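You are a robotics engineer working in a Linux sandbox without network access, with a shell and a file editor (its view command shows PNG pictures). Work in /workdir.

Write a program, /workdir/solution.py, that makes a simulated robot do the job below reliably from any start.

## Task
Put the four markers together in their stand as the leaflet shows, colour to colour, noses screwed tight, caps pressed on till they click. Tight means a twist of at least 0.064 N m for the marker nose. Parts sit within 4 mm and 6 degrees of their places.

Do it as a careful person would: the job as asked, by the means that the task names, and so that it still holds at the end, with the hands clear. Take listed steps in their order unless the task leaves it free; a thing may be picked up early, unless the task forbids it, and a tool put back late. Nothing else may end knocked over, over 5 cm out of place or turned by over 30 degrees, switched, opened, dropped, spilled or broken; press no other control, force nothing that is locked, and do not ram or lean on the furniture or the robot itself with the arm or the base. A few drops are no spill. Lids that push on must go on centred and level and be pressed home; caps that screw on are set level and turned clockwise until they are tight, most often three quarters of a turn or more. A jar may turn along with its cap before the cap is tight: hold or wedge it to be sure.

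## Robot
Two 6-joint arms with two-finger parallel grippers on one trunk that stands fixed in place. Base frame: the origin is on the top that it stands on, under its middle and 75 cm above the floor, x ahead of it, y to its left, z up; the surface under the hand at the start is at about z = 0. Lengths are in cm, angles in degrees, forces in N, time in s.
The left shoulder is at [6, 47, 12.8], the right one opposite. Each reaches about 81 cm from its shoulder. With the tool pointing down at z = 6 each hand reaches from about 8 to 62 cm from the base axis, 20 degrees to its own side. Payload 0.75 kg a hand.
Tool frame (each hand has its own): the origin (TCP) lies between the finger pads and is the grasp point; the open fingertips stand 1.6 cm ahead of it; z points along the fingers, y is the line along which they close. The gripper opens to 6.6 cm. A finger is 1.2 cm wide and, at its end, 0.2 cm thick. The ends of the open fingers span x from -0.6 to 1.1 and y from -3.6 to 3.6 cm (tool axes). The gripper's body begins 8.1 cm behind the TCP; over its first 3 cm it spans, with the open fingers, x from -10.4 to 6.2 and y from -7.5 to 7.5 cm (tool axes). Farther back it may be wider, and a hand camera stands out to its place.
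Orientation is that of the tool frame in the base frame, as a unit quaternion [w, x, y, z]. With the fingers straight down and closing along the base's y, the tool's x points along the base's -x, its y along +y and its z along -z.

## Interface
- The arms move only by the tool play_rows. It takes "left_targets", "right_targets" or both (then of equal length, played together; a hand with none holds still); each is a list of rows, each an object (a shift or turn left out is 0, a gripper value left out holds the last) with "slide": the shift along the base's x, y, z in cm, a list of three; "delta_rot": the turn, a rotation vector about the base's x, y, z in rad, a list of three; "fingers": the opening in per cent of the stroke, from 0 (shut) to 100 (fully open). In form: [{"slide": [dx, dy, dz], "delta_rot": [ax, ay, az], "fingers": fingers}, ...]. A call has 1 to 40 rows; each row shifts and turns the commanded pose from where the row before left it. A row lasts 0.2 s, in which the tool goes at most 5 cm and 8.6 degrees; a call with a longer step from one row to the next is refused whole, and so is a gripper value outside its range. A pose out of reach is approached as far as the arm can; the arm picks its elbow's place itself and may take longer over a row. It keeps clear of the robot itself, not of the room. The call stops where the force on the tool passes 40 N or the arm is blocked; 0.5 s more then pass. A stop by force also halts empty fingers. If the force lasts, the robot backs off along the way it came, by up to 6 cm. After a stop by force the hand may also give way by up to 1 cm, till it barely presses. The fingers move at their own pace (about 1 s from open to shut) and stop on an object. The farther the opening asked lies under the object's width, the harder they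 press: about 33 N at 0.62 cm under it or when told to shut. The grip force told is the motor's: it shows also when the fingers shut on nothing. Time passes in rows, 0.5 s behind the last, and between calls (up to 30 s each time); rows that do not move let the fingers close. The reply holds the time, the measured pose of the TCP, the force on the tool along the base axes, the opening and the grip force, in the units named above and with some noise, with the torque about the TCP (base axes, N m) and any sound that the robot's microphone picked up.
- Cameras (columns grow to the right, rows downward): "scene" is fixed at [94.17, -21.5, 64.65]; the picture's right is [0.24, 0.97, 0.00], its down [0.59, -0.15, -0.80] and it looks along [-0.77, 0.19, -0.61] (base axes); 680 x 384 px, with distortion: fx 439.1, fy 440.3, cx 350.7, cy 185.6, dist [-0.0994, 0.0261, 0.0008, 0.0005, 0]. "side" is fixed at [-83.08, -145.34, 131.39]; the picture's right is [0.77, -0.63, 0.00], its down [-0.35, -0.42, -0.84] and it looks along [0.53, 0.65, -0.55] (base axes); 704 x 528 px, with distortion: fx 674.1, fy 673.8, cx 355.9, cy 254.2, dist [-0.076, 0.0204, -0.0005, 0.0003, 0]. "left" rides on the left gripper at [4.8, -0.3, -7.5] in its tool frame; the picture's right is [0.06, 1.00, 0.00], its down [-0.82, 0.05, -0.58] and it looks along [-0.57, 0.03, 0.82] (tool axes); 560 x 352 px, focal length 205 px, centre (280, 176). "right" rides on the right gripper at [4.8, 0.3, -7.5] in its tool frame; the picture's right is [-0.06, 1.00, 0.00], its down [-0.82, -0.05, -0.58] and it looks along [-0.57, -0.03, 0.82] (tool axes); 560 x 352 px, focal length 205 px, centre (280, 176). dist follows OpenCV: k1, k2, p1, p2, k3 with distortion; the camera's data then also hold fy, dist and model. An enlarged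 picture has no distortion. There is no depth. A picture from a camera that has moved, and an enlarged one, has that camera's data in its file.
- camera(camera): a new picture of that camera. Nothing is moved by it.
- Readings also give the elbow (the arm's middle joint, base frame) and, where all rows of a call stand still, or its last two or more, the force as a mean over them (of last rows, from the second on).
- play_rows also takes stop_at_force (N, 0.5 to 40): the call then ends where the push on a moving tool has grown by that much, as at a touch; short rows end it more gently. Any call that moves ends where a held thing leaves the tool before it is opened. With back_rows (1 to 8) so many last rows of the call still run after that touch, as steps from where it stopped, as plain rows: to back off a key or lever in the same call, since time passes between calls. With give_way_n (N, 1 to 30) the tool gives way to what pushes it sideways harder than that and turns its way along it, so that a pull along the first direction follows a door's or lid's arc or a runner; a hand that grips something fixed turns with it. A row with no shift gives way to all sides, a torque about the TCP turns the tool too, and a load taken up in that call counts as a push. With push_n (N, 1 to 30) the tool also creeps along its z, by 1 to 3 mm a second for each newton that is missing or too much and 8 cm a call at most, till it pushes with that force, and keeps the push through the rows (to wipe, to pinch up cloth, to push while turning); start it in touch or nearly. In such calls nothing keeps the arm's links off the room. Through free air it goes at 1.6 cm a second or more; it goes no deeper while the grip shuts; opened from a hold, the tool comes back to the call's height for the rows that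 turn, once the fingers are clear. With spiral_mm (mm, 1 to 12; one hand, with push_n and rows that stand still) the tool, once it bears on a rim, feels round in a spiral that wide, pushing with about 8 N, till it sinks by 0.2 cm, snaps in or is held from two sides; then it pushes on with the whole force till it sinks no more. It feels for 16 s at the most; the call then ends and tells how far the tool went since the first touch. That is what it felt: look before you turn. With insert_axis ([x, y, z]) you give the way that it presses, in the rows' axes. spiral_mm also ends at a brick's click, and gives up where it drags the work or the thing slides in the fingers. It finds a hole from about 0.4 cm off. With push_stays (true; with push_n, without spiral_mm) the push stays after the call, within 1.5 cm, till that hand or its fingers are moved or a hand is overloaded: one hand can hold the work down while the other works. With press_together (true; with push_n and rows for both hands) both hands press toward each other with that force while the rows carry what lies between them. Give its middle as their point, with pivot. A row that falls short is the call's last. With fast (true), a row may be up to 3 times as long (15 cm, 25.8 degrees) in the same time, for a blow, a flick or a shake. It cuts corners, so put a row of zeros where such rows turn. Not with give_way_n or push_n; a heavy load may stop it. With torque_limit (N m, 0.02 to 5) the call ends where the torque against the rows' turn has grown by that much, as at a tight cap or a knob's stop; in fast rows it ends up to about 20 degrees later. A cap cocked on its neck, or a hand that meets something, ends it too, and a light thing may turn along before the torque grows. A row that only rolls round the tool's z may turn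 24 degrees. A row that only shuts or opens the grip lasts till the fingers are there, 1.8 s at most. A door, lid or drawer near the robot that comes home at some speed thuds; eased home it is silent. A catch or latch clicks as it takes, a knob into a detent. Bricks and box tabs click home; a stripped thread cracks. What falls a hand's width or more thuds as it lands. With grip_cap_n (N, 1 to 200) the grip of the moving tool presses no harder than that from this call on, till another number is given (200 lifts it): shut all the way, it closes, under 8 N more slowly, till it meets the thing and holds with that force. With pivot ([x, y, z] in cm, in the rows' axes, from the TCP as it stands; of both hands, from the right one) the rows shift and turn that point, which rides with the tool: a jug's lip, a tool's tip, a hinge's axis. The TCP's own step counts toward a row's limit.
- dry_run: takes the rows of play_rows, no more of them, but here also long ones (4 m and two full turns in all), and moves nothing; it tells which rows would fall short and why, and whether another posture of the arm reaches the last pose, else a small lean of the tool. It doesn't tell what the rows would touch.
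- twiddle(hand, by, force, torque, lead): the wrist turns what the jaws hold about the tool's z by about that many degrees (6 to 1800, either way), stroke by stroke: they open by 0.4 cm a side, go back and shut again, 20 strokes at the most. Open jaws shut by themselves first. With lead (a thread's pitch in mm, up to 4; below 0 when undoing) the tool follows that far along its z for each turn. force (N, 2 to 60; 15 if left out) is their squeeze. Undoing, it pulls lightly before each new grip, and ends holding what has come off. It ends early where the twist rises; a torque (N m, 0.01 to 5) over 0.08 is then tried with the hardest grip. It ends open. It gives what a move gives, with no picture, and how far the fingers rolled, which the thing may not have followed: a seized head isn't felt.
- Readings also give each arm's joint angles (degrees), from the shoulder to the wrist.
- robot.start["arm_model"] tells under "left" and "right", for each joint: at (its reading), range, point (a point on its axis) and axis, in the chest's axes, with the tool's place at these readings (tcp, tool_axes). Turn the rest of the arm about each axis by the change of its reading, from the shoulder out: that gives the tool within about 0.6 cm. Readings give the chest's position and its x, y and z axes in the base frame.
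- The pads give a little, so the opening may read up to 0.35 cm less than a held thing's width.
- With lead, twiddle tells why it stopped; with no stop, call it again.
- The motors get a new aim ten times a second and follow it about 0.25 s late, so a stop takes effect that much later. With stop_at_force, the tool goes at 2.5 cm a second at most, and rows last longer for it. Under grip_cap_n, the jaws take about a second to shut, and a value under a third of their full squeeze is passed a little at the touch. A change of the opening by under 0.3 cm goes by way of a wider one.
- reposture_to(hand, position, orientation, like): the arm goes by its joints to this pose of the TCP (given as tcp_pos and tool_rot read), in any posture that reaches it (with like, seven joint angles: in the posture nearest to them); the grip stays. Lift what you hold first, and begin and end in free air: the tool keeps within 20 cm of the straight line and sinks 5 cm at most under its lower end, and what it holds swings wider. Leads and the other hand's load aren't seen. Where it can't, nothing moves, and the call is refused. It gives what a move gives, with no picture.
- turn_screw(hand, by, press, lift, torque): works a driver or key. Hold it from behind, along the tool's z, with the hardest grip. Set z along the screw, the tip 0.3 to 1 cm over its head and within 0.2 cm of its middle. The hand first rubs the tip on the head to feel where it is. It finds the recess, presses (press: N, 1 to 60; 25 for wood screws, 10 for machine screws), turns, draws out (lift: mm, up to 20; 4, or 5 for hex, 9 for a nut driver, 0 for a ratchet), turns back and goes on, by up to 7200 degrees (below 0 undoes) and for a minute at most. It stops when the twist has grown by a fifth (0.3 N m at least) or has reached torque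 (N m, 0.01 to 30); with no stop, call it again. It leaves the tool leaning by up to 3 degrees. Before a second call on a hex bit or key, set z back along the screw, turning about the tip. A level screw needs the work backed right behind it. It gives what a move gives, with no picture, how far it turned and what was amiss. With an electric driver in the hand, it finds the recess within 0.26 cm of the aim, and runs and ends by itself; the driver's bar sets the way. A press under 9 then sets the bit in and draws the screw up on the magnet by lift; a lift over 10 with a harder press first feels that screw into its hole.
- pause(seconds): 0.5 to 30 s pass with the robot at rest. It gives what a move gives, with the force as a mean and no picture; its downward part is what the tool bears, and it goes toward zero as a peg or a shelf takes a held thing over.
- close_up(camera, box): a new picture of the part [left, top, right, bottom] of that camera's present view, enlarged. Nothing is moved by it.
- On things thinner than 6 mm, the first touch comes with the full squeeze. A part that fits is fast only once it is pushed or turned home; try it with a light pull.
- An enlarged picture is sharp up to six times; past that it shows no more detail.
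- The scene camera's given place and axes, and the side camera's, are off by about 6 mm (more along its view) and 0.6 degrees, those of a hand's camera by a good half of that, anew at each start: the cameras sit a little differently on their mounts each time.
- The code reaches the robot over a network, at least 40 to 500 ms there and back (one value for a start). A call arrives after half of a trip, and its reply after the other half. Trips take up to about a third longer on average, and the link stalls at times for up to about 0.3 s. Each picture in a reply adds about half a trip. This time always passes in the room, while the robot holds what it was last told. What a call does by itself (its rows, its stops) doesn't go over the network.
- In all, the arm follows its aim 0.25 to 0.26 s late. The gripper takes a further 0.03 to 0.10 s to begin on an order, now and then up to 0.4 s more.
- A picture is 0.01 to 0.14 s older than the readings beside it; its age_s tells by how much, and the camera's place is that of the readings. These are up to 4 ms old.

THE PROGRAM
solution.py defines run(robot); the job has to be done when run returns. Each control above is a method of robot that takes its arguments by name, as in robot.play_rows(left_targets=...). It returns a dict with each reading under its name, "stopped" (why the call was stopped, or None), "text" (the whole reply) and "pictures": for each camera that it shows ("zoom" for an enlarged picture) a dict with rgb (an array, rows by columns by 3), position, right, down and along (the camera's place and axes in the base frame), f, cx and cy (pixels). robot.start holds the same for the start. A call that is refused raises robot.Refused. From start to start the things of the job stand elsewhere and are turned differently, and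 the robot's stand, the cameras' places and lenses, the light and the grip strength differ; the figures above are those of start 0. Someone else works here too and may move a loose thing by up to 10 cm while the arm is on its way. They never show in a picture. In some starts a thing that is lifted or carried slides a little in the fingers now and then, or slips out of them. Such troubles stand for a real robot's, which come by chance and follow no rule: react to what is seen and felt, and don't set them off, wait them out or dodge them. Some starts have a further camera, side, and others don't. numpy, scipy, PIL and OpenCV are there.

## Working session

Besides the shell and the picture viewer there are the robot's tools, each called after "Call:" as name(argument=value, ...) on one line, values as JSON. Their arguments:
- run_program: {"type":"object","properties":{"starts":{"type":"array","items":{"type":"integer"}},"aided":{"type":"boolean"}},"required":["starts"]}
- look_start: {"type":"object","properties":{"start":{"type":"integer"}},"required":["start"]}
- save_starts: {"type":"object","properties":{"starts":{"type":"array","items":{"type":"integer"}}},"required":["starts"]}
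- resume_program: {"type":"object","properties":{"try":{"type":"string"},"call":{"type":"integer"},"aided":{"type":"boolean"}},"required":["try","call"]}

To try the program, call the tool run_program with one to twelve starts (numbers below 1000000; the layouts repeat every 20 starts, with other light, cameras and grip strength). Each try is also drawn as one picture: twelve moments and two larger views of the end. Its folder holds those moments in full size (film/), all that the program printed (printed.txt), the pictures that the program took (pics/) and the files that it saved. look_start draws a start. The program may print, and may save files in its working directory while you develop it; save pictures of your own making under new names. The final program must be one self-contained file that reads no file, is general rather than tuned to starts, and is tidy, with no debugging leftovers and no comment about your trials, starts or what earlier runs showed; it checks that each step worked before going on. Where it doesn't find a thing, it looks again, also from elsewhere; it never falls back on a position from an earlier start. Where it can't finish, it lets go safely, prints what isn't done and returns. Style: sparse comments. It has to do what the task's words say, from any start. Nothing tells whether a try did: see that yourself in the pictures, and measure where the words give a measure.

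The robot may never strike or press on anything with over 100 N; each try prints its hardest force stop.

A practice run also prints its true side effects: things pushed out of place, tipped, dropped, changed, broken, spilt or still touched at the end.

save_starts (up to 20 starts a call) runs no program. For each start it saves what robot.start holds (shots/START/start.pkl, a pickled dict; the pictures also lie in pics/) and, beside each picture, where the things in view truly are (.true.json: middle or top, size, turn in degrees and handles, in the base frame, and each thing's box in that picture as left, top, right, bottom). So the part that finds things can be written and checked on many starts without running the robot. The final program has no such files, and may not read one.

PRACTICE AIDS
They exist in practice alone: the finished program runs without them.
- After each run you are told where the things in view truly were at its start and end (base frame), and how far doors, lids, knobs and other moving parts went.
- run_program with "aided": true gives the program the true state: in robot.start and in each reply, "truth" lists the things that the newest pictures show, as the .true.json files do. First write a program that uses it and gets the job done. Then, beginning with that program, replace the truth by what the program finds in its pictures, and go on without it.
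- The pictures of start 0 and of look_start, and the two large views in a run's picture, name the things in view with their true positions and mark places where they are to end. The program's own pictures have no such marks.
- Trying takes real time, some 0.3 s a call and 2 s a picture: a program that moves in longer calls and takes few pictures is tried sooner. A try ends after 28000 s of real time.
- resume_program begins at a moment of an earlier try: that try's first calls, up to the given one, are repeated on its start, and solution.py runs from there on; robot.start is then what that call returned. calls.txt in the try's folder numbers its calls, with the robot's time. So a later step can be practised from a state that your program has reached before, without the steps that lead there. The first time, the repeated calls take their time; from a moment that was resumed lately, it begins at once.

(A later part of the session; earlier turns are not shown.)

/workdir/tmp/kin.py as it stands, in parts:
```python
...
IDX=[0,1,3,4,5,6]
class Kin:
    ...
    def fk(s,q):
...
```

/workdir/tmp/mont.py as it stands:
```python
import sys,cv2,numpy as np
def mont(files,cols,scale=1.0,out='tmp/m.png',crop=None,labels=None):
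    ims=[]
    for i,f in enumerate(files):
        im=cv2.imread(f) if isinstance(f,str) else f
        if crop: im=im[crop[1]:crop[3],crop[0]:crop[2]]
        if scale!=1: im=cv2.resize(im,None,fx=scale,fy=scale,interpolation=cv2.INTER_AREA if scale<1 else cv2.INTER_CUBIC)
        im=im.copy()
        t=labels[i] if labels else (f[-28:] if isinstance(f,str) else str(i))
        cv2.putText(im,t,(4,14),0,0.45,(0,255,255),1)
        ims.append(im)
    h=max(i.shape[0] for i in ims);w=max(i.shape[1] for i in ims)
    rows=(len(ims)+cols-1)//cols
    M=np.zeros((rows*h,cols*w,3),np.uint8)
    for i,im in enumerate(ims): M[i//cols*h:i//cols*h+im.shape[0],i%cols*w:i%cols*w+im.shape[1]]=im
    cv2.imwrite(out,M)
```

```bash
cd /workdir; cat > tmp/em.py <<'E'
import sys;sys.path.insert(0,'tmp')
from pnp import *
import __main__;__main__.Cam=Cam;__main__.Kin=Kin
D=pickle.load(open('tmp/pnp2.pkl','rb'))
def skew(v): return np.array([[0,-v[2],v[1]],[v[2],0,-v[0]],[-v[1],v[0],0]])
for run in sorted(set(d['run'] for d in D)):
  for side in('left','right'):
    E=[d for d in D if d['run']==run and d['side']==side]
    for mode in('off','off+grav','off+grav+fric'):
        A=[];b=[];Wl=[]
        for d in E:
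            k=d['kin'];p,R,J=k.fk(d['q']);cam=d['cam']
            w=Ro.from_matrix(cam.R@d['R0'].T).as_rotvec();y=np.r_[cam.C-d['C0']-0.5*np.cross(w,cam.C-d['C0'])*0,w]
            Jc=J.copy();Jc[:3]+=np.cross(J[3:].T,d['C0']-p).T
            M=np.zeros((6,6));M[:3,:3]=R;M[3:,3:]=R
            B=np.zeros((6,3));B[0,0]=B[1,1]=1;B[:,2]=np.r_[np.cross([0,0,1],cam.C-[*d['c'],0]),0,0,1]
            Jg=J.copy();Jg[:3]+=np.cross(J[3:].T,-12*R[:,2]).T
            tg=-Jg[2]/50
            F=np.r_[np.array(d['r'][side+'_force'])/100,d['r'][side+'_ft_torque']];tau=J.T@F
            cols=[Jc,M,B]
            if 'grav' in mode: cols.append(Jc*tg)
            if 'fric' in mode: cols.append(Jc*np.clip(tau/[.3,.7,1.5,.15,1.1,.05],-1,1))
            cov=d['cov']*4+np.diag([.02**2]*3+[np.radians(.05)**2]*3);W=np.linalg.inv(np.linalg.cholesky(cov))
            A.append(np.hstack(cols));b.append(y);Wl.append(W)
        pri=np.r_[np.radians([3]*6),[.35]*3,np.radians([.35]*3),.03,.03,np.radians(.3)]
        if 'grav' in mode:pri=np.r_[pri,np.radians([2]*6)]
        if 'fric' in mode:pri=np.r_[pri,np.radians([.5]*6)]
        AA=np.vstack([W@a for W,a in zip(Wl,A)]+[np.diag(1/pri)]);bb=np.r_[np.concatenate([W@y for W,y in zip(Wl,b)]),np.zeros(len(pri))]
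        x=np.linalg.lstsq(AA,bb,rcond=None)[0];r=np.array([y-a@x for a,y in zip(A,b)])
        print(run[4:],side[0],mode.ljust(13),'chi %.2f'%np.sqrt(np.mean((AA@x-bb)[:-len(pri)]**2)),'rms',r[:,:3].std(0),np.degrees(r[:,3:].std(0)),'off',np.degrees(x[:6]),'cam',x[6:9],np.degrees(x[9:12]),np.degrees(x[15:]))
E
python3 tmp/em.py 2>&1 | cut -c1-300
```

```text
start0 l off           chi 0.65 rms [0.12 0.06 0.05] [0.12 0.27 0.03] off [-0.5   0.29 -0.03  0.48  1.01  2.06] cam [ 0.   -0.01  0.16] [-0.31  0.12 -0.03] []
start0 l off+grav      chi 0.60 rms [0.12 0.07 0.05] [0.13 0.27 0.03] off [-0.5   0.69  0.17  0.48  0.98  2.09] cam [ 0.01 -0.01  0.12] [-0.3   0.1  -0.03] [ 0.   -0.37 -0.39 -1.65 -0.36 -0.  ]
start0 l off+grav+fric chi 0.57 rms [0.12 0.07 0.04] [0.11 0.26 0.03] off [-0.48  0.59  0.33  0.47  0.91  2.1 ] cam [ 0.01 -0.    0.08] [-0.29  0.1  -0.03] [-0.   -0.28 -0.54 -1.88 -0.46 -0.    0.    0.02 -0.04 -0.    0.06  0.  ]
start0 r off           chi 0.75 rms [0.24 0.04 0.06] [0.09 0.58 0.04] off [-0.75  0.    0.14  1.34  0.48 -1.35] cam [ 0.12 -0.15  0.07] [-0.19 -0.21 -0.01] []
start0 r off+grav      chi 0.70 rms [0.24 0.04 0.05] [0.09 0.57 0.04] off [-0.75  0.45 -0.07  1.33  0.51 -1.33] cam [ 0.13 -0.14  0.05] [-0.15 -0.24 -0.01] [ 0.   -0.36  0.19 -1.07 -0.32 -0.  ]
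start0 r off+grav+fric chi 0.67 rms [0.23 0.04 0.05] [0.08 0.57 0.04] off [-0.74  0.38 -0.14  1.33  0.5  -1.31] cam [ 0.14 -0.13  0.04] [-0.14 -0.23 -0.01] [-0.   -0.28  0.31 -0.73 -0.43 -0.    0.01  0.02 -0.03 -0.04  0.02 -0.02]
start5 l off           chi 6.83 rms [0.25 0.34 0.27] [0.93 0.6  0.14] off [-0.97  2.8  -4.33 -0.7   6.21  0.08] cam [ 0.41 -0.4  -0.16] [-0.41 -0.98 -0.1 ] []
start5 l off+grav      chi 3.89 rms [0.13 0.21 0.2 ] [0.54 0.26 0.07] off [-1.    4.58 16.83 -0.62  4.08  0.8 ] cam [ 0.22 -0.44 -0.74] [-0.23 -0.72 -0.02] [ -0.    -3.37 -31.22  -5.39  28.14   0.  ]
start5 l off+grav+fric chi 3.27 rms [0.14 0.15 0.19] [0.4  0.31 0.11] off [-0.88  1.73 10.45 -0.78  5.65  1.21] cam [ 0.15 -0.36  0.24] [ 0.08 -0.73  0.01] [ -0.    -0.42 -22.99   0.99  11.54  -0.    -0.01   0.09  -0.22  -0.    -0.37  -0.04]
start5 r off           chi 0.72 rms [0.04 0.09 0.04] [0.22 0.09 0.03] off [-1.45  0.11  0.12  1.24  1.73  1.28] cam [-0.07 -0.2   0.33] [-0.29 -0.    0.04] []
start5 r off+grav      chi 0.58 rms [0.04 0.09 0.04] [0.2  0.08 0.03] off [-1.45  0.9  -0.16  1.24  1.72  1.25] cam [-0.05 -0.18  0.26] [-0.23 -0.05  0.04] [ 0.   -0.67  0.27 -1.59 -2.46  0.  ]
start5 r off+grav+fric chi 0.55 rms [0.04 0.09 0.04] [0.19 0.08 0.03] off [-1.45  0.94  0.    1.24  1.72  1.2 ] cam [-0.05 -0.19  0.25] [-0.22 -0.05  0.04] [-0.   -0.7  -0.03 -1.7  -2.22  0.    0.01 -0.01  0.01  0.01 -0.04 -0.01]
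start7 l off           chi 0.76 rms [0.24 0.05 0.07] [0.09 0.47 0.06] off [-1.56 -0.4   0.51  4.09 -0.02 -1.32] cam [0.32 0.18 0.07] [-0.13  0.2   0.  ] []
start7 l off+grav      chi 0.73 rms [0.24 0.05 0.07] [0.09 0.47 0.06] off [-1.55 -0.7   0.12  4.08  0.01 -1.32] cam [0.32 0.18 0.09] [-0.14  0.21  0.  ] [-0.    0.31  0.65  0.22 -0.93  0.  ]
start7 l off+grav+fric chi 0.71 rms [0.24 0.04 0.07] [0.09 0.47 0.05] off [-1.54 -0.57  0.46  4.07 -0.07 -1.3 ] cam [0.32 0.18 0.05] [-0.15  0.22  0.  ] [ 0.    0.15  0.21  0.52 -0.75  0.    0.02  0.02 -0.01 -0.03  0.02 -0.06]
start7 r off           chi 1.76 rms [0.13 0.08 0.08] [0.11 0.33 0.1 ] off [ 2.53  1.61 -1.49 -6.59 -0.18  2.16] cam [-0.54 -0.24  0.54] [-0.3  -0.16  0.07] []
start7 r off+grav      chi 1.62 rms [0.12 0.08 0.08] [0.12 0.31 0.09] off [ 2.55  2.45  0.52 -6.63 -0.35  2.18] cam [-0.53 -0.24  0.45] [-0.31 -0.2   0.06] [ 0.   -0.89 -3.12 -0.69  3.22  0.  ]
start7 r off+grav+fric chi 1.49 rms [0.12 0.08 0.07] [0.12 0.31 0.09] off [ 2.56  2.31  0.46 -6.67 -0.43  2.08] cam [-0.51 -0.23  0.4 ] [-0.29 -0.19  0.06] [ 0.   -0.72 -2.93  0.18  3.04  0.    0.07  0.   -0.05 -0.03  0.07  0.01]
```

```bash
cd /workdir; { sed -n '1,/^if __name__/p' tmp/kin.py | head -n -1; cat <<'E'
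def run(robot):
    LOG=[robot.start]
    S=('left','right')
    K={s:Kin(robot.start,s) for s in S}
    c={s:K[s].at.copy() for s in S}
    def go(T,still=0,n=None):
        rows={}
        if n is None:
            n=int(max(max(np.abs(T[s]-c[s]).max() for s in S)/np.radians(3.5),0)+1)
        for s in S:
            P=[K[s].fk(c[s]+(T[s]-c[s])*k/n) for k in range(n+1)]
            rows[s+'_targets']=[{'slide':list(b[0]-a[0]),'delta_rot':list(Ro.from_matrix(b[1]@a[1].T).as_rotvec())} for a,b in zip(P,P[1:])]+[{}]*still
            c[s]=T[s].copy()
        r=robot.play_rows(**rows);r.pop('truth',None)
        if 'reach' in r['text']: print(r['text'])
        LOG.append((dict(c),r))
    for q0 in([40,10,85,0,85,0],[45,35,45,0,100,30],[40,-20,115,0,85,-40]):
        q0=np.radians(q0)
        if q0[1]>0.5: q0[1]-=0.1
        T={s:q0-np.radians([0,8,0,0,0,0]) for s in S};go(T)
        go(T,1,1);go(T,5,1)
        for d in [3,0,0,-1,-.5,-.5,-.5,-.5,-.2,-.2,0,-3,0,1,.5,.5,.5,.5,.2,.2,0]:
            T={s:T[s]+np.radians(d)*np.array([1,1,-1,1,1,1]) for s in S};go(T)
    pickle.dump(LOG,open('log.pkl','wb'))
E
} > solution.py
```

```text
(no output)
```

Call:
run_program(starts=[0,7])

```text
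start 0: the program ran to its end; ended at 74 s after 72 calls; force stops 0; side effects: none; picture: runs/005_start0/film.png
truly, at the start (base frame, cm): marker stand middle [27.9, 2.9, 1.9], turned -94.0 degrees; marker barrel middle [36.9, 29.0, 5.6], turned -90.0 degrees; ink cartridge middle [31.1, 22.0, 6.1], turned -90.0 degrees; marker barrel middle [25.3, 29.0, 5.6], turned -90.0 degrees; ink cartridge middle [42.7, 22.0, 6.1], turned -90.0 degrees; marker barrel middle [42.7, 29.0, 5.6], turned -90.0 degrees; ink cartridge middle [25.3, 22.0, 6.1], turned -90.0 degrees; marker barrel middle [31.1, 29.0, 5.6], turned -90.0 degrees; ink cartridge middle [36.9, 22.0, 6.1], turned -90.0 degrees; marker nose middle [20.1, -22.7, 3.0], turned -129.0 degrees; nib cap middle [18.1, -8.6, 2.0], turned -71.0 degrees; marker nose middle [19.5, 8.6, 3.0], turned 70.0 degrees; nib cap middle [41.3, -35.6, 2.0], turned -1.0 degrees; marker nose middle [46.6, -9.1, 3.0], turned -130.0 degrees; nib cap middle [14.2, -26.1, 2.0], turned -147.0 degrees; marker nose middle [29.4, -20.0, 3.8], turned -81.0 degrees
truly, at the end (base frame, cm): marker stand middle [27.9, 2.9, 1.9], turned -94.0 degrees; marker barrel middle [36.9, 29.0, 5.6], turned -90.0 degrees; ink cartridge middle [31.1, 22.0, 6.1], turned -90.0 degrees; marker barrel middle [25.3, 29.0, 5.6], turned -90.0 degrees; ink cartridge middle [42.7, 22.0, 6.1], turned -90.0 degrees; marker barrel middle [42.7, 29.0, 5.6], turned -90.0 degrees; ink cartridge middle [25.3, 22.0, 6.1], turned -90.0 degrees; marker barrel middle [31.1, 29.0, 5.6], turned -90.0 degrees; ink cartridge middle [36.9, 22.0, 6.1], turned -90.0 degrees; marker nose middle [20.1, -22.7, 3.0], turned -129.0 degrees; nib cap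 middle [18.1, -8.6, 2.0], turned -71.0 degrees; marker nose middle [19.5, 8.6, 3.0], turned 70.0 degrees; nib cap middle [41.3, -35.6, 2.0], turned -1.0 degrees; marker nose middle [46.6, -9.1, 3.0], turned -130.0 degrees; nib cap middle [14.2, -26.1, 2.0], turned -147.0 degrees; marker nose middle [29.4, -20.0, 3.8], turned -81.0 degrees

start 7: the program ran to its end; ended at 70 s after 72 calls; force stops 0; side effects: none; picture: runs/005_start7/film.png
truly, at the start (base frame, cm): marker stand middle [33.9, -3.6, 1.9], turned -89.0 degrees; marker barrel middle [42.1, 24.1, 5.6], turned -90.0 degrees; ink cartridge middle [36.2, 17.1, 6.1], turned -90.0 degrees; marker barrel middle [30.5, 24.2, 5.6], turned -90.0 degrees; ink cartridge middle [47.8, 17.1, 6.1], turned -90.0 degrees; marker barrel middle [47.9, 24.1, 5.6], turned -90.0 degrees; ink cartridge middle [30.4, 17.2, 6.1], turned -90.0 degrees; marker barrel middle [36.3, 24.1, 5.6], turned -90.0 degrees; ink cartridge middle [42.0, 17.1, 6.1], turned -90.0 degrees; marker nose middle [24.4, -20.6, 3.0], turned 64.0 degrees; nib cap middle [34.6, -20.4, 2.8], turned -59.0 degrees; marker nose middle [22.5, 0.8, 3.0], turned 119.0 degrees; nib cap middle [44.8, -24.0, 2.8], turned -168.0 degrees; marker nose middle [55.6, -28.0, 3.0], turned 19.0 degrees; nib cap middle [42.9, -9.6, 2.0], turned -71.0 degrees; marker nose middle [22.6, -5.0, 3.0], turned -48.0 degrees
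truly, at the end (base frame, cm): marker stand middle [33.9, -3.6, 1.9], turned -89.0 degrees; marker barrel middle [42.1, 24.1, 5.6], turned -90.0 degrees; ink cartridge middle [36.2, 17.1, 6.1], turned -90.0 degrees; marker barrel middle [30.5, 24.2, 5.6], turned -90.0 degrees; ink cartridge middle [47.8, 17.1, 6.1], turned -90.0 degrees; marker barrel middle [47.9, 24.1, 5.6], turned -90.0 degrees; ink cartridge middle [30.4, 17.2, 6.1], turned -90.0 degrees; marker barrel middle [36.3, 24.1, 5.6], turned -90.0 degrees; ink cartridge middle [42.0, 17.1, 6.1], turned -90.0 degrees; marker nose middle [24.4, -20.6, 3.0], turned 64.0 degrees; nib cap middle [34.6, -20.4, 2.8], turned -59.0 degrees; marker nose middle [22.5, 0.8, 3.0], turned 119.0 degrees; nib cap middle [44.8, -24.0, 2.8], turned -168.0 degrees; marker nose middle [55.6, -28.0, 3.0], turned 19.0 degrees; nib cap middle [42.9, -9.6, 2.0], turned -71.0 degrees; marker nose middle [22.6, -5.0, 3.0], turned -48.0 degrees
```

```bash
cd /workdir; cat > tmp/fr.py <<'E'
import sys;sys.path.insert(0,'tmp')
from kin import *
import matplotlib;matplotlib.use('Agg');import matplotlib.pyplot as plt
E
python3 -c "import matplotlib" ; cat > tmp/fr.py <<'E'
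import sys;sys.path.insert(0,'tmp')
from kin import *
for run in ['005_start0','005_start7']:
    L=pickle.load(open(f'runs/{run}/log.pkl','rb'))
    print(run)
    for i,(c,r) in enumerate(L[1:]):
        if run[-1]=='0' and i<24 or i%24 in (4,5,14,15,22):
            print(i,r['clock'],*[np.degrees(c[s])-np.array(r[s+'_joint angles'])[IDX] for s in('left','right')])
E
python3 tmp/fr.py
```

```text
005_start0
0 3.7 [ 0.5 -1.2  1.1 -1.  -1.1  0.3] [ 0.2 -1.2  0.8 -0.7 -0.6  0.1]
1 4.7 [ 0.5 -1.1  1.  -1.  -1.1  0.3] [ 0.3 -1.   0.5 -0.7 -0.5  0.3]
2 6.5 [ 0.5 -1.   1.  -1.  -1.1  0.3] [ 0.3 -1.   0.5 -0.7 -0.5  0.3]
3 7.4 [ 0.4  0.4  0.  -0.7 -0.6  0.6] [ 0.6  0.3 -0.4 -0.8  0.   0.9]
4 8.2 [ 0.4  0.4  0.1 -0.7 -0.7  0.5] [ 0.6  0.2 -0.3 -0.8  0.   0.8]
5 9.0 [ 0.4  0.4  0.1 -0.7 -0.7  0.5] [ 0.6  0.2 -0.3 -0.8  0.   0.8]
6 10.0 [ 0.2 -0.6  0.9 -0.9 -1.   0.4] [ 0.2 -0.8  0.4 -0.9 -0.4  0. ]
7 10.8 [ 0.4 -1.1  0.9 -1.1 -0.8  0.4] [ 0.4 -1.   0.4 -1.2 -0.4  0.2]
8 11.7 [ 0.4 -1.1  1.1 -1.2 -1.1  0.5] [ 0.2 -1.2  0.7 -0.9 -0.6  0.2]
9 12.5 [ 0.4 -1.1  1.  -1.2 -1.   0.6] [ 0.3 -1.3  0.9 -1.2 -0.8  0.3]
10 13.3 [ 0.4 -1.1  1.  -1.3 -1.1  0.6] [ 0.3 -1.1  0.6 -1.1 -0.5  0.3]
11 14.2 [ 0.2 -1.1  1.  -1.1 -0.9  0.6] [ 0.4 -1.2  0.7 -1.3 -0.7  0.4]
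12 15.0 [ 0.4 -1.2  1.1 -1.3 -1.1  0.7] [ 0.2 -1.2  0.9 -1.  -0.8  0.4]
13 15.8 [ 0.4 -1.2  1.1 -1.2 -1.1  0.7] [ 0.2 -1.1  0.8 -1.  -0.6  0.4]
14 16.6 [ 0.7 -1.2  1.1 -1.4 -0.8  0.8] [ 0.4 -1.   0.6 -1.3 -0.5  0.4]
15 17.5 [ 0.7 -1.2  1.1 -1.3 -0.8  0.9] [ 0.4 -0.9  0.5 -1.2 -0.4  0.5]
16 18.3 [ 0.6 -0.2  0.1 -0.7 -0.2  0.8] [ 0.4  0.1 -0.3 -0.5 -0.1  0.6]
17 19.1 [ 0.7  0.3 -0.1 -0.8 -0.2  0.9] [ 0.7  0.1  0.1 -0.8 -0.5  0.8]
18 19.9 [ 0.9  0.2  0.1 -1.  -0.5  1. ] [ 0.6  0.3 -0.1 -0.6 -0.2  0.7]
19 21.0 [ 0.8  0.1  0.2 -1.1 -0.6  0.8] [ 0.6  0.2 -0.2 -0.9 -0.2  0.6]
20 21.8 [ 0.6  0.3  0.  -0.6 -0.4  0.6] [ 0.5  0.2 -0.1 -0.7 -0.3  0.6]
21 22.6 [ 0.6  0.3  0.1 -0.9 -0.5  0.6] [ 0.6  0.1  0.1 -0.6 -0.6  0.7]
22 23.4 [ 0.8  0.3  0.1 -0.8 -0.6  0.7] [ 0.7  0.   0.2 -0.7 -0.5  0.7]
23 24.2 [ 0.7  0.3  0.1 -0.8 -0.6  0.7] [ 0.7  0.   0.2 -0.8 -0.5  0.7]
28 32.0 [ 0.    0.27 -0.5  -0.2   0.2   0.2 ] [ 0.   -0.23  0.2  -0.1  -0.1   0.1 ]
29 32.9 [ 0.    0.27 -0.5  -0.2   0.2   0.2 ] [ 0.   -0.23  0.3  -0.1  -0.2   0.1 ]
38 40.7 [ 0.4  -1.23  0.1  -0.7   0.    0.2 ] [ 0.3  -1.33  0.5  -0.6  -0.3   0.1 ]
39 41.5 [ 0.4  -1.13  0.1  -0.7   0.    0.2 ] [ 0.3  -1.33  0.5  -0.5  -0.3   0.1 ]
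46 47.8 [ 0.3   0.07  0.   -0.3   0.    0.1 ] [ 0.4   0.07 -0.1  -0.1   0.2   0.3 ]
52 58.0 [ 1.4  0.1  0.3 -1.  -1.4  1.4] [ 1.4 -0.2  0.4 -1.  -1.2  1.5]
53 58.8 [ 1.4  0.1  0.3 -1.  -1.4  1.4] [ 1.4 -0.2  0.5 -1.  -1.2  1.5]
62 66.3 [ 1.  -0.7  1.3 -1.7 -1.6  1.5] [ 0.9 -1.   1.5 -1.5 -1.8  1. ]
63 67.2 [ 1.1 -0.6  1.2 -1.6 -1.5  1.6] [ 0.9 -0.9  1.5 -1.4 -1.8  1. ]
70 73.2 [ 1.3  0.   0.6 -1.3 -1.3  1.6] [ 1.2  0.   0.3 -1.1 -0.9  1.5]
005_start7
4 8.2 [ 0.3  0.4  0.1 -0.7 -0.7  0.5] [ 0.3  0.3 -0.4 -0.4  0.   0.4]
5 8.9 [ 0.3  0.4  0.1 -0.7 -0.7  0.5] [ 0.3  0.2 -0.3 -0.4  0.   0.4]
14 16.2 [ 0.8 -1.   1.3 -1.4 -1.4  1. ] [-0.  -1.2  0.8 -0.8 -0.7  0. ]
15 17.0 [ 0.8 -0.9  1.3 -1.3 -1.4  1. ] [-0.  -1.2  0.8 -0.8 -0.7  0.1]
22 22.5 [ 0.8  0.7 -0.3 -0.8 -0.3  0.7] [ 0.5  0.4 -0.6 -0.5  0.2  0.4]
28 30.6 [ 0.    0.47 -0.2  -0.1   0.    0.2 ] [-0.2   0.37 -0.9   0.2   0.5  -0.1 ]
29 31.4 [ 0.    0.37 -0.2  -0.1   0.    0.2 ] [-0.2   0.37 -0.9   0.2   0.5  -0.1 ]
38 38.7 [ 0.5  -2.03  2.2  -1.   -1.4   0.3 ] [ 0.2  -1.53  0.6  -0.3   0.   -0.1 ]
39 39.5 [ 0.5  -1.93  2.   -0.9  -1.2   0.3 ] [ 0.2  -1.43  0.6  -0.2   0.   -0.1 ]
46 45.0 [ 0.4   0.27 -0.2  -0.4   0.2   0.1 ] [ 0.3  -0.13 -0.2  -0.1   0.1   0.2 ]
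52 54.7 [ 1.5  0.1  0.8 -1.1 -1.7  1.7] [ 1.5  0.2 -0.  -1.  -0.7  1.5]
53 55.5 [ 1.5  0.1  0.8 -1.1 -1.7  1.7] [ 1.5  0.2 -0.  -1.  -0.7  1.5]
62 62.8 [ 1.3 -0.8  1.8 -1.6 -2.2  1.6] [ 0.8 -0.4  1.1 -1.2 -1.3  1.2]
63 63.6 [ 1.3 -0.6  1.6 -1.5 -2.   1.6] [ 0.8 -0.4  1.1 -1.2 -1.3  1.2]
70 69.1 [ 1.2  0.   0.7 -1.1 -1.7  1.4] [ 1.   0.   0.2 -0.9 -0.9  1. ]Traceback (most recent call last):
  File "<string>", line 1, in <module>
    import matplotlib
ModuleNotFoundError: No module named 'matplotlib'
```

```bash
cd /workdir; cat > tmp/fr.py <<'E'
import sys;sys.path.insert(0,'tmp')
from kin import *
for run in ['005_start0','005_start7']:
    L=pickle.load(open(f'runs/{run}/log.pkl','rb'))
    for s in('left','right'):
        K=Kin(L[0],s);print(run,s,L[0][s+'_tcp_pos'],L[0][s+'_tool_rot'])
        E=[];T=[]
        for c,r in L[1:]:
            q=np.radians(r[s+'_joint angles'])[IDX];J=K.fk(q)[2]
            T.append(J.T@np.r_[np.array(r[s+'_force'])/100,r[s+'_ft_torque']]);E.append(np.degrees(c[s]-q))
        E=np.array(E);T=np.array(T)
        for b in range(3):
            e,t=E[24*b+3:24*b+24],T[24*b+3:24*b+24]
            fit=[np.polyfit(t[:,j],e[:,j],1) for j in range(6)]
            print(' deg/Nm',np.array([f[0] for f in fit]),'off',np.array([f[1] for f in fit]),'corr',np.array([np.corrcoef(t[:,j],e[:,j])[0,1] for j in range(6)]),'taurange',t.min(0),t.max(0))
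E
python3 tmp/fr.py | sed 's/  */ /g'; python3 -c "
import pickle
L=pickle.load(open('runs/005_start0/log.pkl','rb'))
for c,r in L[3:16]: print(r['left_force'],r['left_ft_torque'],r['left_tcp_pos'],r['left_joint angles'])"
```

```text
005_start0 left [33.42, 11.05, 22.35] [-0.005, 0.003, 1.0, 0.007]
 deg/Nm [ 0.12 1.19 -0.34 -0.94 0.25 -2.46] off [ 0.53 -0.58 0.53 -1. -0.71 0.65] corr [ 0.12 0.57 -0.98 -0.46 0.79 -0.34] taurange [-0.31 -0.56 -1.97 -0.22 -1.14 -0.03] [0.48 0.69 1.78 0.3 0.93 0.07]
 deg/Nm [-0.04 0.8 -0.22 -0.91 0.13 1.76] off [ 0.19 -0.61 0.14 -0.48 -0.05 0.16] corr [-0.07 0.83 -0.79 -0.37 0.67 0.27] taurange [-0.49 -1.41 -2.44 -0.22 -1.79 -0.06] [0.44 1.51 2.24 0.2 1.59 0.04]
 deg/Nm [-0.57 1.41 -0.45 -0.82 0.44 0.14] off [ 1.28 -0.42 0.92 -1.33 -1.49 1.53] corr [-0.36 0.57 -0.93 -0.55 0.85 0.01] taurange [-0.35 -0.29 -1.27 -0.38 -0.63 -0.04] [0.2 0.3 1.19 0.22 0.48 0.04]
005_start0 right [32.08, -14.56, 22.43] [-0.005, -0.003, 1.0, -0.006]
 deg/Nm [-0.23 1.46 -0.27 -0.63 0.19 2.82] off [ 0.47 -0.62 0.26 -0.9 -0.4 0.52] corr [-0.22 0.66 -0.89 -0.28 0.65 0.15] taurange [-0.38 -0.34 -1.67 -0.16 -1.11 -0.03] [0.32 0.9 1.52 0.22 0.92 0.03]
 deg/Nm [-0.01 0.71 -0.16 -1.08 0.09 1.47] off [ 0.22 -0.9 0.28 -0.43 -0.06 0.18] corr [-0.01 0.72 -0.67 -0.45 0.45 0.19] taurange [-0.74 -0.94 -2.24 -0.34 -1.86 -0.04] [0.29 1.53 2.06 0.14 1.48 0.04]
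 deg/Nm [-0.04 0.61 -0.48 -0.73 0.69 -2.99] off [ 1.15 -0.48 0.88 -1.22 -1.35 1.27] corr [-0.03 0.21 -0.93 -0.45 0.86 -0.31] taurange [-0.22 -0.21 -1.18 -0.3 -0.51 -0.05] [0.45 0.34 1.18 0.29 0.62 0.05]
005_start7 left [34.13, 8.74, 26.01] [-0.005, 0.004, 1.0, 0.006]
 deg/Nm [-0.65 1.7 -0.43 -0.18 0.39 -2.56] off [ 0.52 -0.49 0.48 -0.99 -0.84 0.55] corr [-0.58 0.61 -0.94 -0.12 0.85 -0.15] taurange [-0.56 -0.21 -1.81 -0.31 -1.19 -0.04] [0.53 0.8 1.66 0.28 0.81 0.03]
 deg/Nm [-0.05 0.94 -0.35 -0.84 0.24 -3.08] off [ 0.22 -0.79 0.53 -0.43 -0.27 0.12] corr [-0.08 0.78 -0.73 -0.35 0.6 -0.36] taurange [-0.59 -1.06 -2.25 -0.26 -1.93 -0.05] [0.58 1.34 1.86 0.18 1.32 0.04]
 deg/Nm [ 0.36 1.49 -0.37 -1.18 0.33 0.31] off [ 1.26 -0.38 1.16 -1.24 -1.74 1.39] corr [ 0.16 0.8 -0.96 -0.46 0.71 0.02] taurange [-0.13 -0.23 -1.19 -0.13 -0.57 -0.04] [0.16 0.41 1.38 0.17 0.44 0.03]
005_start7 right [35.41, -21.89, 22.49] [-0.007, -0.003, 1.0, -0.003]
 deg/Nm [-0.25 1.41 -0.34 -1.01 0.33 -3.65] off [ 0.29 -0.62 0.06 -0.73 -0.12 0.36] corr [-0.31 0.8 -0.94 -0.58 0.84 -0.39] taurange [-0.49 -0.68 -2.09 -0.31 -1.24 -0.03] [0.24 0.82 1.8 0.18 0.95 0.04]
 deg/Nm [-0.8 1. -0.23 -0.65 0.06 -1.73] off [ 0.15 -0.68 -0.28 -0.16 0.3 0.09] corr [-0.68 0.88 -0.78 -0.25 0.36 -0.21] taurange [-0.2 -1.07 -2.43 -0.12 -1.91 -0.05] [0.6 1.14 2.07 0.16 1.53 0.05]
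 deg/Nm [-0.09 2.01 -0.37 -0.85 0.22 -1.08] off [ 1.12 -0.34 0.55 -1.23 -0.94 1.26] corr [-0.04 0.75 -0.93 -0.39 0.59 -0.14] taurange [-0.26 -0.24 -1.61 -0.29 -0.79 -0.05] [0.11 0.4 1.26 0.12 0.61 0.04]
[3.2, -2.9, 1.1] [0.09, 0.06, 0.0] [36.58, 21.37, 24.17] [39.5, 3.0, 0.0, 84.0, 1.0, 86.1, -0.3]
[-3.1, 3.1, -3.1] [-0.01, -0.15, 0.0] [34.55, 19.05, 24.14] [42.6, 4.6, 0.0, 82.0, 3.7, 88.6, 2.4]
[-3.2, 2.8, -1.8] [0.0, -0.09, 0.03] [34.55, 19.03, 24.16] [42.6, 4.6, 0.0, 81.9, 3.7, 88.7, 2.5]
[-3.1, 3.9, -2.3] [-0.03, -0.09, -0.01] [34.56, 19.02, 24.17] [42.6, 4.6, 0.0, 81.9, 3.7, 88.7, 2.5]
[3.8, -2.6, 2.8] [0.03, 0.13, 0.0] [35.26, 19.5, 24.07] [41.8, 4.6, 0.0, 82.1, 2.9, 88.0, 1.6]
[3.1, -2.9, 1.6] [0.01, 0.09, 0.0] [35.69, 19.87, 23.84] [41.1, 4.6, 0.0, 82.6, 2.6, 87.3, 1.1]
[3.4, -4.5, 1.8] [0.03, 0.1, -0.04] [35.95, 20.27, 23.98] [40.6, 4.1, 0.0, 82.9, 2.2, 87.1, 0.5]
[3.9, -3.1, 1.6] [0.01, 0.08, -0.01] [36.23, 20.75, 24.05] [40.1, 3.6, 0.0, 83.5, 1.7, 86.5, -0.1]
[4.1, -3.4, 1.6] [0.03, 0.12, 0.01] [36.46, 21.2, 24.1] [39.6, 3.1, 0.0, 84.0, 1.3, 86.1, -0.6]
[4.5, -4.0, 1.9] [0.06, 0.08, -0.01] [36.59, 21.34, 24.16] [39.6, 2.9, 0.0, 84.2, 0.9, 85.7, -0.8]
[3.6, -2.2, 1.7] [0.06, 0.04, 0.07] [36.72, 21.57, 24.2] [39.2, 2.8, 0.0, 84.3, 0.9, 85.7, -1.1]
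[3.5, -3.2, 1.1] [0.01, 0.04, -0.01] [36.72, 21.58, 24.2] [39.2, 2.8, 0.0, 84.3, 0.8, 85.7, -1.1]
[4.2, -3.3, 3.2] [0.01, 0.08, -0.02] [38.37, 24.44, 24.74] [35.9, -0.2, 0.0, 87.3, -2.0, 82.4, -4.2]
```

```bash
mkdir -p /workdir/src; cd /workdir
cat > src/a_geom.py <<'E'
"""Assembles four markers in their stand: barrels, cartridges, noses, caps."""
import numpy as np
import cv2
from scipy.ndimage import map_coordinates

DEG = np.pi / 180
UP = np.array([0.0, 0.0, 1.0])
SIDES = ("left", "right")


class Trouble(Exception):
    """A step did not work out."""


# ---------------------------------------------------------------- geometry

def norm(v):
    return float(np.linalg.norm(v))


def unit(v):
    v = np.asarray(v, float)
    return v / np.maximum(np.linalg.norm(v, axis=-1, keepdims=True), 1e-12)


def rot(v):
    return cv2.Rodrigues(np.asarray(v, float))[0]


def rotvec(R):
    v = np.array([R[2, 1] - R[1, 2], R[0, 2] - R[2, 0], R[1, 0] - R[0, 1]]) / 2
    s, c = norm(v), (np.trace(R) - 1) / 2
    if s < 1e-6:
        return v if c > 0 else cv2.Rodrigues(R)[0].ravel()
    return v * np.arctan2(s, c) / s


def rot_y(a):
    c, s = np.cos(a), np.sin(a)
    return np.array([[c, 0, s], [0, 1, 0], [-s, 0, c]])


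def rot_z(a):
    c, s = np.cos(a), np.sin(a)
    return np.array([[c, -s, 0], [s, c, 0], [0, 0, 1]])


def wrap(a):
    return (a + np.pi) % (2 * np.pi) - np.pi


def heading(v):
    return float(np.arctan2(v[1], v[0]))


def level(a):
    return np.array([np.cos(a), np.sin(a), 0.0])


def angle(a, b):
    return float(np.arctan2(norm(np.cross(a, b)), np.dot(a, b)))


def turn_to(a, b):
    """The shortest rotation that takes direction a to direction b."""
    return rot(unit(np.cross(a, b)) * angle(a, b))


def across(axis):
    u = unit(np.cross(axis, [0, 1, 0] if abs(axis[1]) < 0.8 else [1, 0, 0]))
    return u, np.cross(axis, u)


def attitude(yaw, lean=0.0):
    """Tool pointing down, with its fingers swung by lean toward the heading yaw."""
    return rot_z(yaw) @ rot_y(np.pi - lean)


def orthonormal(M):
    u, _, v = np.linalg.svd(M)
    return u @ v


class Chain:
    """Kinematics of one arm: turret, shoulder, elbow and a spherical wrist."""
    JOINTS = [0, 1, 3, 4, 5, 6]

    def __init__(self, start, side):
        model = start["arm_model"][side]
        point = np.array(model["point"])
        self.sign = model["axis"][0][2]
        self.base = point[1] + np.round(start["chest position"], 1)
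        upper = point[3] - point[1]
        self.upper = norm(upper)
        self.crank = np.arctan2(upper[:2] @ level(self.sign * model["at"][0] * DEG)[:2], upper[2]) - model["at"][1] * DEG
        self.fore = round(norm(point[5] - point[3]), 1)
        self.hand = round(norm(np.array(model["tcp"]) - point[5]), 1)
        self.limits = np.array(model["range"])[self.JOINTS] * DEG

    def links(self, q):
        """Elbow, wrist and TCP, with the axes of forearm and tool."""
        s = self.sign
        turret = rot_z(s * q[0])
        elbow = self.base + turret @ rot_y(q[1] + self.crank)[:, 2] * self.upper
        fore = turret @ rot_y(q[1] + q[2]) @ rot_z(s * q[3])
        wrist = elbow + fore[:, 2] * self.fore
        R = fore @ rot_y(q[4]) @ rot_z(s * q[5])
        return elbow, wrist, wrist + R[:, 2] * self.hand, fore, R

    def forward(self, q):
        _, _, p, _, R = self.links(q)
        return p, R

    def jacobian(self, q):
        elbow, wrist, p, fore, R = self.links(q)
        s = self.sign
        hinge = rot_z(s * q[0])[:, 1]
        axes = np.array([s * UP, hinge, hinge, s * fore[:, 2], fore[:, 1], s * R[:, 2]])
        at = np.array([self.base, self.base, elbow, wrist, wrist, wrist])
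        return np.vstack([np.cross(axes, p - at).T, axes.T])

    def inverse(self, p, R, near=None):
        s = self.sign
        w = p - R[:, 2] * self.hand - self.base
        r, d = norm(w[:2]), norm(w)
        bend = (d * d - self.upper ** 2 - self.fore ** 2) / (2 * self.upper * self.fore)
        if abs(bend) >= 1:
            return None
        bend = np.arccos(bend)
        slope = np.arctan2(r, w[2]) - np.arctan2(self.fore * np.sin(bend), self.upper + self.fore * np.cos(bend))
        q1, q2, q3 = s * heading(w), slope - self.crank, bend + self.crank
        M = (rot_z(s * q1) @ rot_y(q2 + q3)).T @ R
        a, b = np.arctan2(M[1, 2], M[0, 2]), np.arctan2(np.hypot(M[0, 2], M[1, 2]), M[2, 2])
        if b < 1e-5:
            a = 0.0 if near is None else s * near[3]
        if abs(wrap(a - (0.0 if near is None else s * near[3]))) > np.pi / 2:
            a, b = wrap(a + np.pi), -b
        N = (rot_z(a) @ rot_y(b)).T @ M
        return np.array([q1, q2, q3, s * a, b, s * np.arctan2(N[1, 0], N[0, 0])])

    def loads(self, q):
        """Lever of the hand's weight about each joint, in half metres."""
        J = self.jacobian(q)
        back = -12 * self.forward(q)[1][:, 2]
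        return -(J[2] + J[3] * back[1] - J[4] * back[0]) / 50
E
cat > src/b_arm.py <<'E'


# ---------------------------------------------------------------- arms

class Arm:
    """One arm. Poses are true ones: readings corrected by the calibration."""

    def __init__(self, robot, side):
        self.robot, self.side = robot, side
        self.chain = Chain(robot.start, side)
        self.cal = np.zeros(18)                 # joint offsets, camera mount, sag
        self.read(robot.start)
        self.cmd = self.q.copy()                # joint command, as far as it is known
        self.way = np.zeros(6)                  # the side on which each joint's friction was last taken up
        self.opening = 6.6
        self.stopped = None
        self.mount = None

    def read(self, reply):
        self.reply = reply
        q = np.array(reply[self.side + "_joint angles"])[Chain.JOINTS] * DEG
        J = self.chain.jacobian(q)[:3]
        miss = np.array(reply[self.side + "_tcp_pos"]) - self.chain.forward(q)[0]
        self.q = q + J.T @ np.linalg.solve(J @ J.T + 400 * np.eye(3), miss)
        self.width = reply[self.side + "_width"]
        self.force = np.array(reply[self.side + "_force"])

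    def error(self, q, cal=None):
        cal = self.cal if cal is None else cal
        return cal[:6] + cal[12:] * self.chain.loads(q)

    def pose(self, q=None, cal=None):
        q = self.q if q is None else q
        return self.chain.forward(q + self.error(q, cal))

    def camera_pose(self, q, cal=None):
        cal = self.cal if cal is None else cal
        p, R = self.pose(q, cal)
        return p + R @ (self.mount[0] + cal[6:9]), R @ rot(cal[9:12]) @ self.mount[1]

    def solve(self, p, R, near=None, margin=3.0):
        """Joint readings at which the tool truly has this pose, or None."""
        q = self.chain.inverse(np.asarray(p, float), R, near)
        if q is None:
            return None
        q = q - self.error(q)
        low, high = self.chain.limits.T
        if np.any(q < low + margin * DEG) or np.any(q > high - margin * DEG) or q[2] < self.chain.crank + 3 * margin * DEG:
            return None
        return q

    def radial(self, p):
        return heading(np.asarray(p)[:2] - self.chain.base[:2])

    def reach(self, p):
        return norm(np.asarray(p)[:2] - self.chain.base[:2])

    def band(self, q):
        """Half the width of each joint's dead band."""
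        return np.array([0.1, 0.25 + 0.6 * abs(self.chain.loads(q)[1]), 0.5, 0.15, 0.3, 0.1]) * DEG

    def lead(self, q, way):
        """How far the command has to stand ahead of the joints."""
        return way * self.band(q) - np.array([0, 0.6 * self.chain.loads(q)[1], 0, 0, 0, 0]) * DEG

    def rows(self, path, pace=4.0, swing=7.5, bias=0.0):
        """Rows through the joint readings in path; also the command and friction state they leave."""
        rows, cmd, way, last = [], self.cmd, self.way, self.q
        for q in path:
            way = np.where(np.abs(q - last) > 0.01 * DEG, np.sign(q - last), way)
            goal = q + self.lead(q, way) + bias
            a, b = self.chain.forward(last), self.chain.forward(q)
            n = int(max(norm(b[0] - a[0]) / pace, norm(rotvec(b[1] @ a[1].T)) / (swing * DEG),
                        np.abs(q - last).max() / (1.5 * swing * DEG)) + 0.999) or 1
            while True:
                aims = [cmd] + [goal + (last - q) * (1 - k / n) for k in range(1, n + 1)]
                poses = [self.chain.forward(c) for c in aims]
                steps = [(b[0] - a[0], rotvec(b[1] @ a[1].T)) for a, b in zip(poses, poses[1:])]
                if all(norm(s) < 4.9 and norm(w) < 8.4 * DEG for s, w in steps[1:]):
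                    break
                n += 1
            for s, w in steps:
                m = int(max(norm(s) / 4.9, norm(w) / (8.4 * DEG))) + 1
                rows += [{"slide": (s / m).tolist(), "delta_rot": (w / m).tolist()} for _ in range(m)]
            cmd, last = goal, q
        return rows, cmd, way

    def play(self, rows, **options):
        """Plays rows; False if they were cut short."""
        for i in range(0, len(rows), 40):
            reply = self.robot.play_rows(**{self.side + "_targets": rows[i:i + 40]}, **options)
            self.read(reply)
            self.stopped = reply["stopped"] or ("out of reach" if "out of reach" in reply["text"] else None)
            if self.stopped:
                return False
        return True

    def resync(self):
        self.way = np.zeros(6)
        self.cmd = self.q + self.lead(self.q, self.way)

    def follow(self, path, pace=4.0, swing=7.5, free=True, rest=0, fingers=None, bias=0.0, **options):
        """Moves through joint readings. In free air the miss at the end corrects the command's estimate."""
        before = self.q
        rows, cmd, way = self.rows(path, pace, swing, bias)
        if fingers is not None:
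            self.opening = fingers
            rows[0]["fingers"] = 100 * fingers / 6.6
        if not self.play(rows + [{} for _ in range(rest)], **options):
            self.resync()
            return False
        self.cmd, self.way = cmd, way
        if free:
            swept = np.abs(np.diff([before] + list(path), axis=0)).sum(0) > 0.5 * DEG
            slack = self.cmd - self.q - self.lead(self.q, 0)
            band = self.band(self.q)
            self.cmd = self.q + self.lead(self.q, 0) + np.where(swept, way * band, np.clip(slack, -band, band))
        return True

    def line(self, p, R=None, start=None, step=2.0):
        """Joint readings along a straight line to the pose, or None."""
        q = self.q if start is None else start
        p0, R0 = self.pose(q)
        w = np.zeros(3) if R is None else rotvec(R @ R0.T)
        n = int(max(norm(p - p0) / step, norm(w) / (7 * DEG))) + 1
        path = []
        for k in range(1, n + 1):
            nxt = self.solve(p0 + (p - p0) * k / n, rot(w * k / n) @ R0, q, margin=1.5)
            if nxt is None or np.abs(nxt - q).max() > 40 * DEG:
                return None
            q = nxt
            path.append(q)
        return path

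    def slide(self, p, R=None, pace=2.0, **options):
        path = self.line(np.asarray(p, float), R, step=pace)
        if path is None:
            raise Trouble("the %s arm cannot reach that pose" % self.side)
        return self.follow(path, pace, **options)

    def settle(self, p, R, tolerance=0.04, tip=np.zeros(3), onward=-UP, tries=4):
        """Comes to the pose with the friction taken up for a stroke along onward."""
        goal = self.solve(p, R, self.q, margin=1.5)
        if goal is None:
            raise Trouble("the %s arm cannot reach that pose" % self.side)
        rate = np.linalg.lstsq(self.chain.jacobian(goal + self.error(goal)), np.r_[onward, 0, 0, 0], rcond=1e-3)[0]
        rate = np.clip(rate, -3 * DEG, 3 * DEG)
        run_up = np.where(rate < -0.02 * DEG, -1, 1) * np.maximum(0.8 * np.abs(rate), 0.6 * DEG)
        for _ in range(tries):
            if not self.follow([goal - run_up, goal - run_up, goal - 0.4 * run_up, goal], pace=2.0, rest=1):
                raise Trouble("the %s arm was stopped: %s" % (self.side, self.stopped))
            at, axes = self.pose()
            miss = at + axes @ tip - p - R @ tip
            if norm(np.cross(miss, onward)) < tolerance and abs(miss @ onward) < 3 * tolerance:
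                break
        return miss

    def grip(self, opening, **options):
        self.opening = opening
        self.play([{"fingers": float(np.clip(100 * opening / 6.6, 0, 100))}], **options)
        return self.width
E
cat > src/c_view.py <<'E'


# ---------------------------------------------------------------- pictures

class View:
    """A picture with its camera's pose and lens."""

    def __init__(self, picture, arm=None):
        self.rgb = picture["rgb"]
        self.img = cv2.GaussianBlur(self.rgb.astype(np.float32), (0, 0), 0.6)
        self.size = np.array(self.rgb.shape[1::-1])
        self.f = np.array([picture["f"], picture.get("fy", picture["f"])], float)
        self.centre = np.array([picture["cx"], picture["cy"]]) - 0.5
        self.dist = np.array(picture["dist"], float) if picture.get("dist") is not None else None
        self.C = np.array(picture["position"], float)
        self.R = orthonormal(np.array([picture["right"], picture["down"], picture["along"]], float).T)
        self.arm = arm
        if arm is not None:
            self.width = arm.width
            R = self.R @ arm.mount[1].T
            q = arm.q.copy()
            for _ in range(2):
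                p0, R0 = arm.chain.forward(q)
                weight = np.array([1, 1, 1, 60, 60, 60.0])
                J = arm.chain.jacobian(q) * weight[:, None]
                miss = np.r_[self.C - R @ arm.mount[0] - p0, rotvec(R @ R0.T)] * weight
                q = q + np.linalg.solve(J.T @ J + np.eye(6), J.T @ miss)
            self.q = q
            self.update()

    def update(self):
        self.C, self.R = self.arm.camera_pose(self.q)
        self.tool = self.arm.pose(self.q)

    def project(self, X, shift=None):
        C, R = self.C, self.R
        if shift is not None:
            C, R = C + shift[:3], rot(shift[3:]) @ R
        Y = (np.asarray(X) - C) @ R
        u = Y[..., :2] / np.maximum(Y[..., 2:], 0.3)
        if self.dist is not None:
            k1, k2, p1, p2, k3 = self.dist
            x, y = u[..., 0], u[..., 1]
            r = np.minimum(x * x + y * y, 1.5)
            g = 1 + r * (k1 + r * (k2 + r * k3))
            u = np.stack([x * g + 2 * p1 * x * y + p2 * (r + 2 * x * x), y * g + p1 * (r + 2 * y * y) + 2 * p2 * x * y], -1)
        return u * self.f + self.centre

    def rays(self, uv):
        u = (np.asarray(uv, float) - self.centre) / self.f
        if self.dist is not None:
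            u = cv2.undistortPoints(u.reshape(-1, 1, 2), np.eye(3), self.dist).reshape(u.shape)
        return unit(np.concatenate([u, np.ones_like(u[..., :1])], -1) @ self.R.T)

    def on_plane(self, uv, z):
        d = self.rays(uv)
        return self.C + d * (z - self.C[2]) / np.minimum(d[..., 2:], -1e-3)

    def inside(self, uv, margin=2):
        return np.all((uv >= margin) & (uv <= self.size - 1 - margin), -1)

    def sample(self, uv, img=None):
        img = self.img if img is None else img
        flat = np.asarray(uv, np.float32).reshape(-1, 2)
        pad = np.zeros((-len(flat) % 1024, 2), np.float32)
        out = cv2.remap(img, np.vstack([flat, pad]).reshape(-1, 1024, 2), None, cv2.INTER_LINEAR, borderMode=cv2.BORDER_REPLICATE)
        return out.reshape((-1,) + img.shape[2:])[:len(flat)].reshape(uv.shape[:-1] + img.shape[2:])


def find_mount(arm):
    """The hand camera's nominal place and axes in the tool frame."""
    start = arm.robot.start
    model = start["arm_model"][arm.side]
    view = View(start["pictures"][arm.side])
    R = orthonormal(np.array(model["tool_axes"]).T)
    arm.mount = R.T @ (view.C - np.array(start[arm.side + "_tcp_pos"])), R.T @ view.R
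E
cat > tmp/t1.py <<'E'
import pickle,types,glob
src=''.join(open(f).read() for f in sorted(glob.glob('src/[a-c]_*.py')));exec(src)
np.set_printoptions(precision=3,suppress=True,linewidth=170)
for s in (0,3,13,14):
    st=pickle.load(open(f'shots/{s}/start.pkl','rb'));rb=types.SimpleNamespace(start=st)
    for side in SIDES:
        a=Arm(rb,side);find_mount(a);c=a.chain
        print(s,side,c.base,round(c.upper,3),round(c.crank/DEG,3),c.fore,c.hand,a.mount[0],rotvec(a.mount[1])/DEG,a.pose()[0]-st[side+'_tcp_pos'],np.abs(a.solve(*a.pose())-a.q).max())
L=pickle.load(open('runs/004_start0/log.pkl','rb'));rb=types.SimpleNamespace(start=L[0][1])
A={s:Arm(rb,s) for s in SIDES}
for a in A.values(): find_mount(a)
for e in L[:30]:
    if e[0]=='go': A[e[1]].read(e[4])
    if e[0]=='pic' and e[1]!='scene':
        a=A[e[1]];p=e[2]['pictures'][e[1]];v=View(p,a);v0=View(p);print(v.C-v0.C,rotvec(v.R@v0.R.T)/DEG,(v.q-a.q)/DEG)
E
python3 tmp/t1.py
```

```text
0 left [ 6.  47.  12.8] 30.587 11.22 30.0 20.0 [ 4.754 -0.212 -7.476] [-28.105 -26.451  83.639] [ 0.008  0.002 -0.002] 2.220446049250313e-16
0 right [  6.  -47.   12.8] 30.589 11.233 30.0 20.0 [ 4.773  0.332 -7.457] [-26.875 -28.527  90.217] [ 0.003  0.004 -0.011] 2.220446049250313e-16
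3 left [ 6.  47.  12.8] 30.587 11.217 30.0 20.0 [ 4.779 -0.381 -7.493] [-28.058 -26.535  83.587] [ 0.001  0.003 -0.002] 3.3306690738754696e-16
3 right [  6.  -47.   12.8] 30.59 11.219 30.0 20.0 [ 4.848  0.215 -7.499] [-26.838 -28.626  90.18 ] [-0.007 -0.002 -0.002] 2.220446049250313e-16
13 left [ 6.  47.  12.8] 30.586 11.227 30.0 20.0 [ 4.713 -0.384 -7.506] [-28.034 -26.4    83.649] [-0.011 -0.003 -0.006] 1.6653345369377348e-16Traceback (most recent call last):
  File "/workdir/tmp/t1.py", line 8, in <module>
    print(s,side,c.base,round(c.upper,3),round(c.crank/DEG,3),c.fore,c.hand,a.mount[0],rotvec(a.mount[1])/DEG,a.pose()[0]-st[side+'_tcp_pos'],np.abs(a.solve(*a.pose())-a.q).max())
                                                                                                                                                     ~~~~~~~~~~~~~~~~~~^~~~
TypeError: unsupported operand type(s) for -: 'NoneType' and 'float'
```

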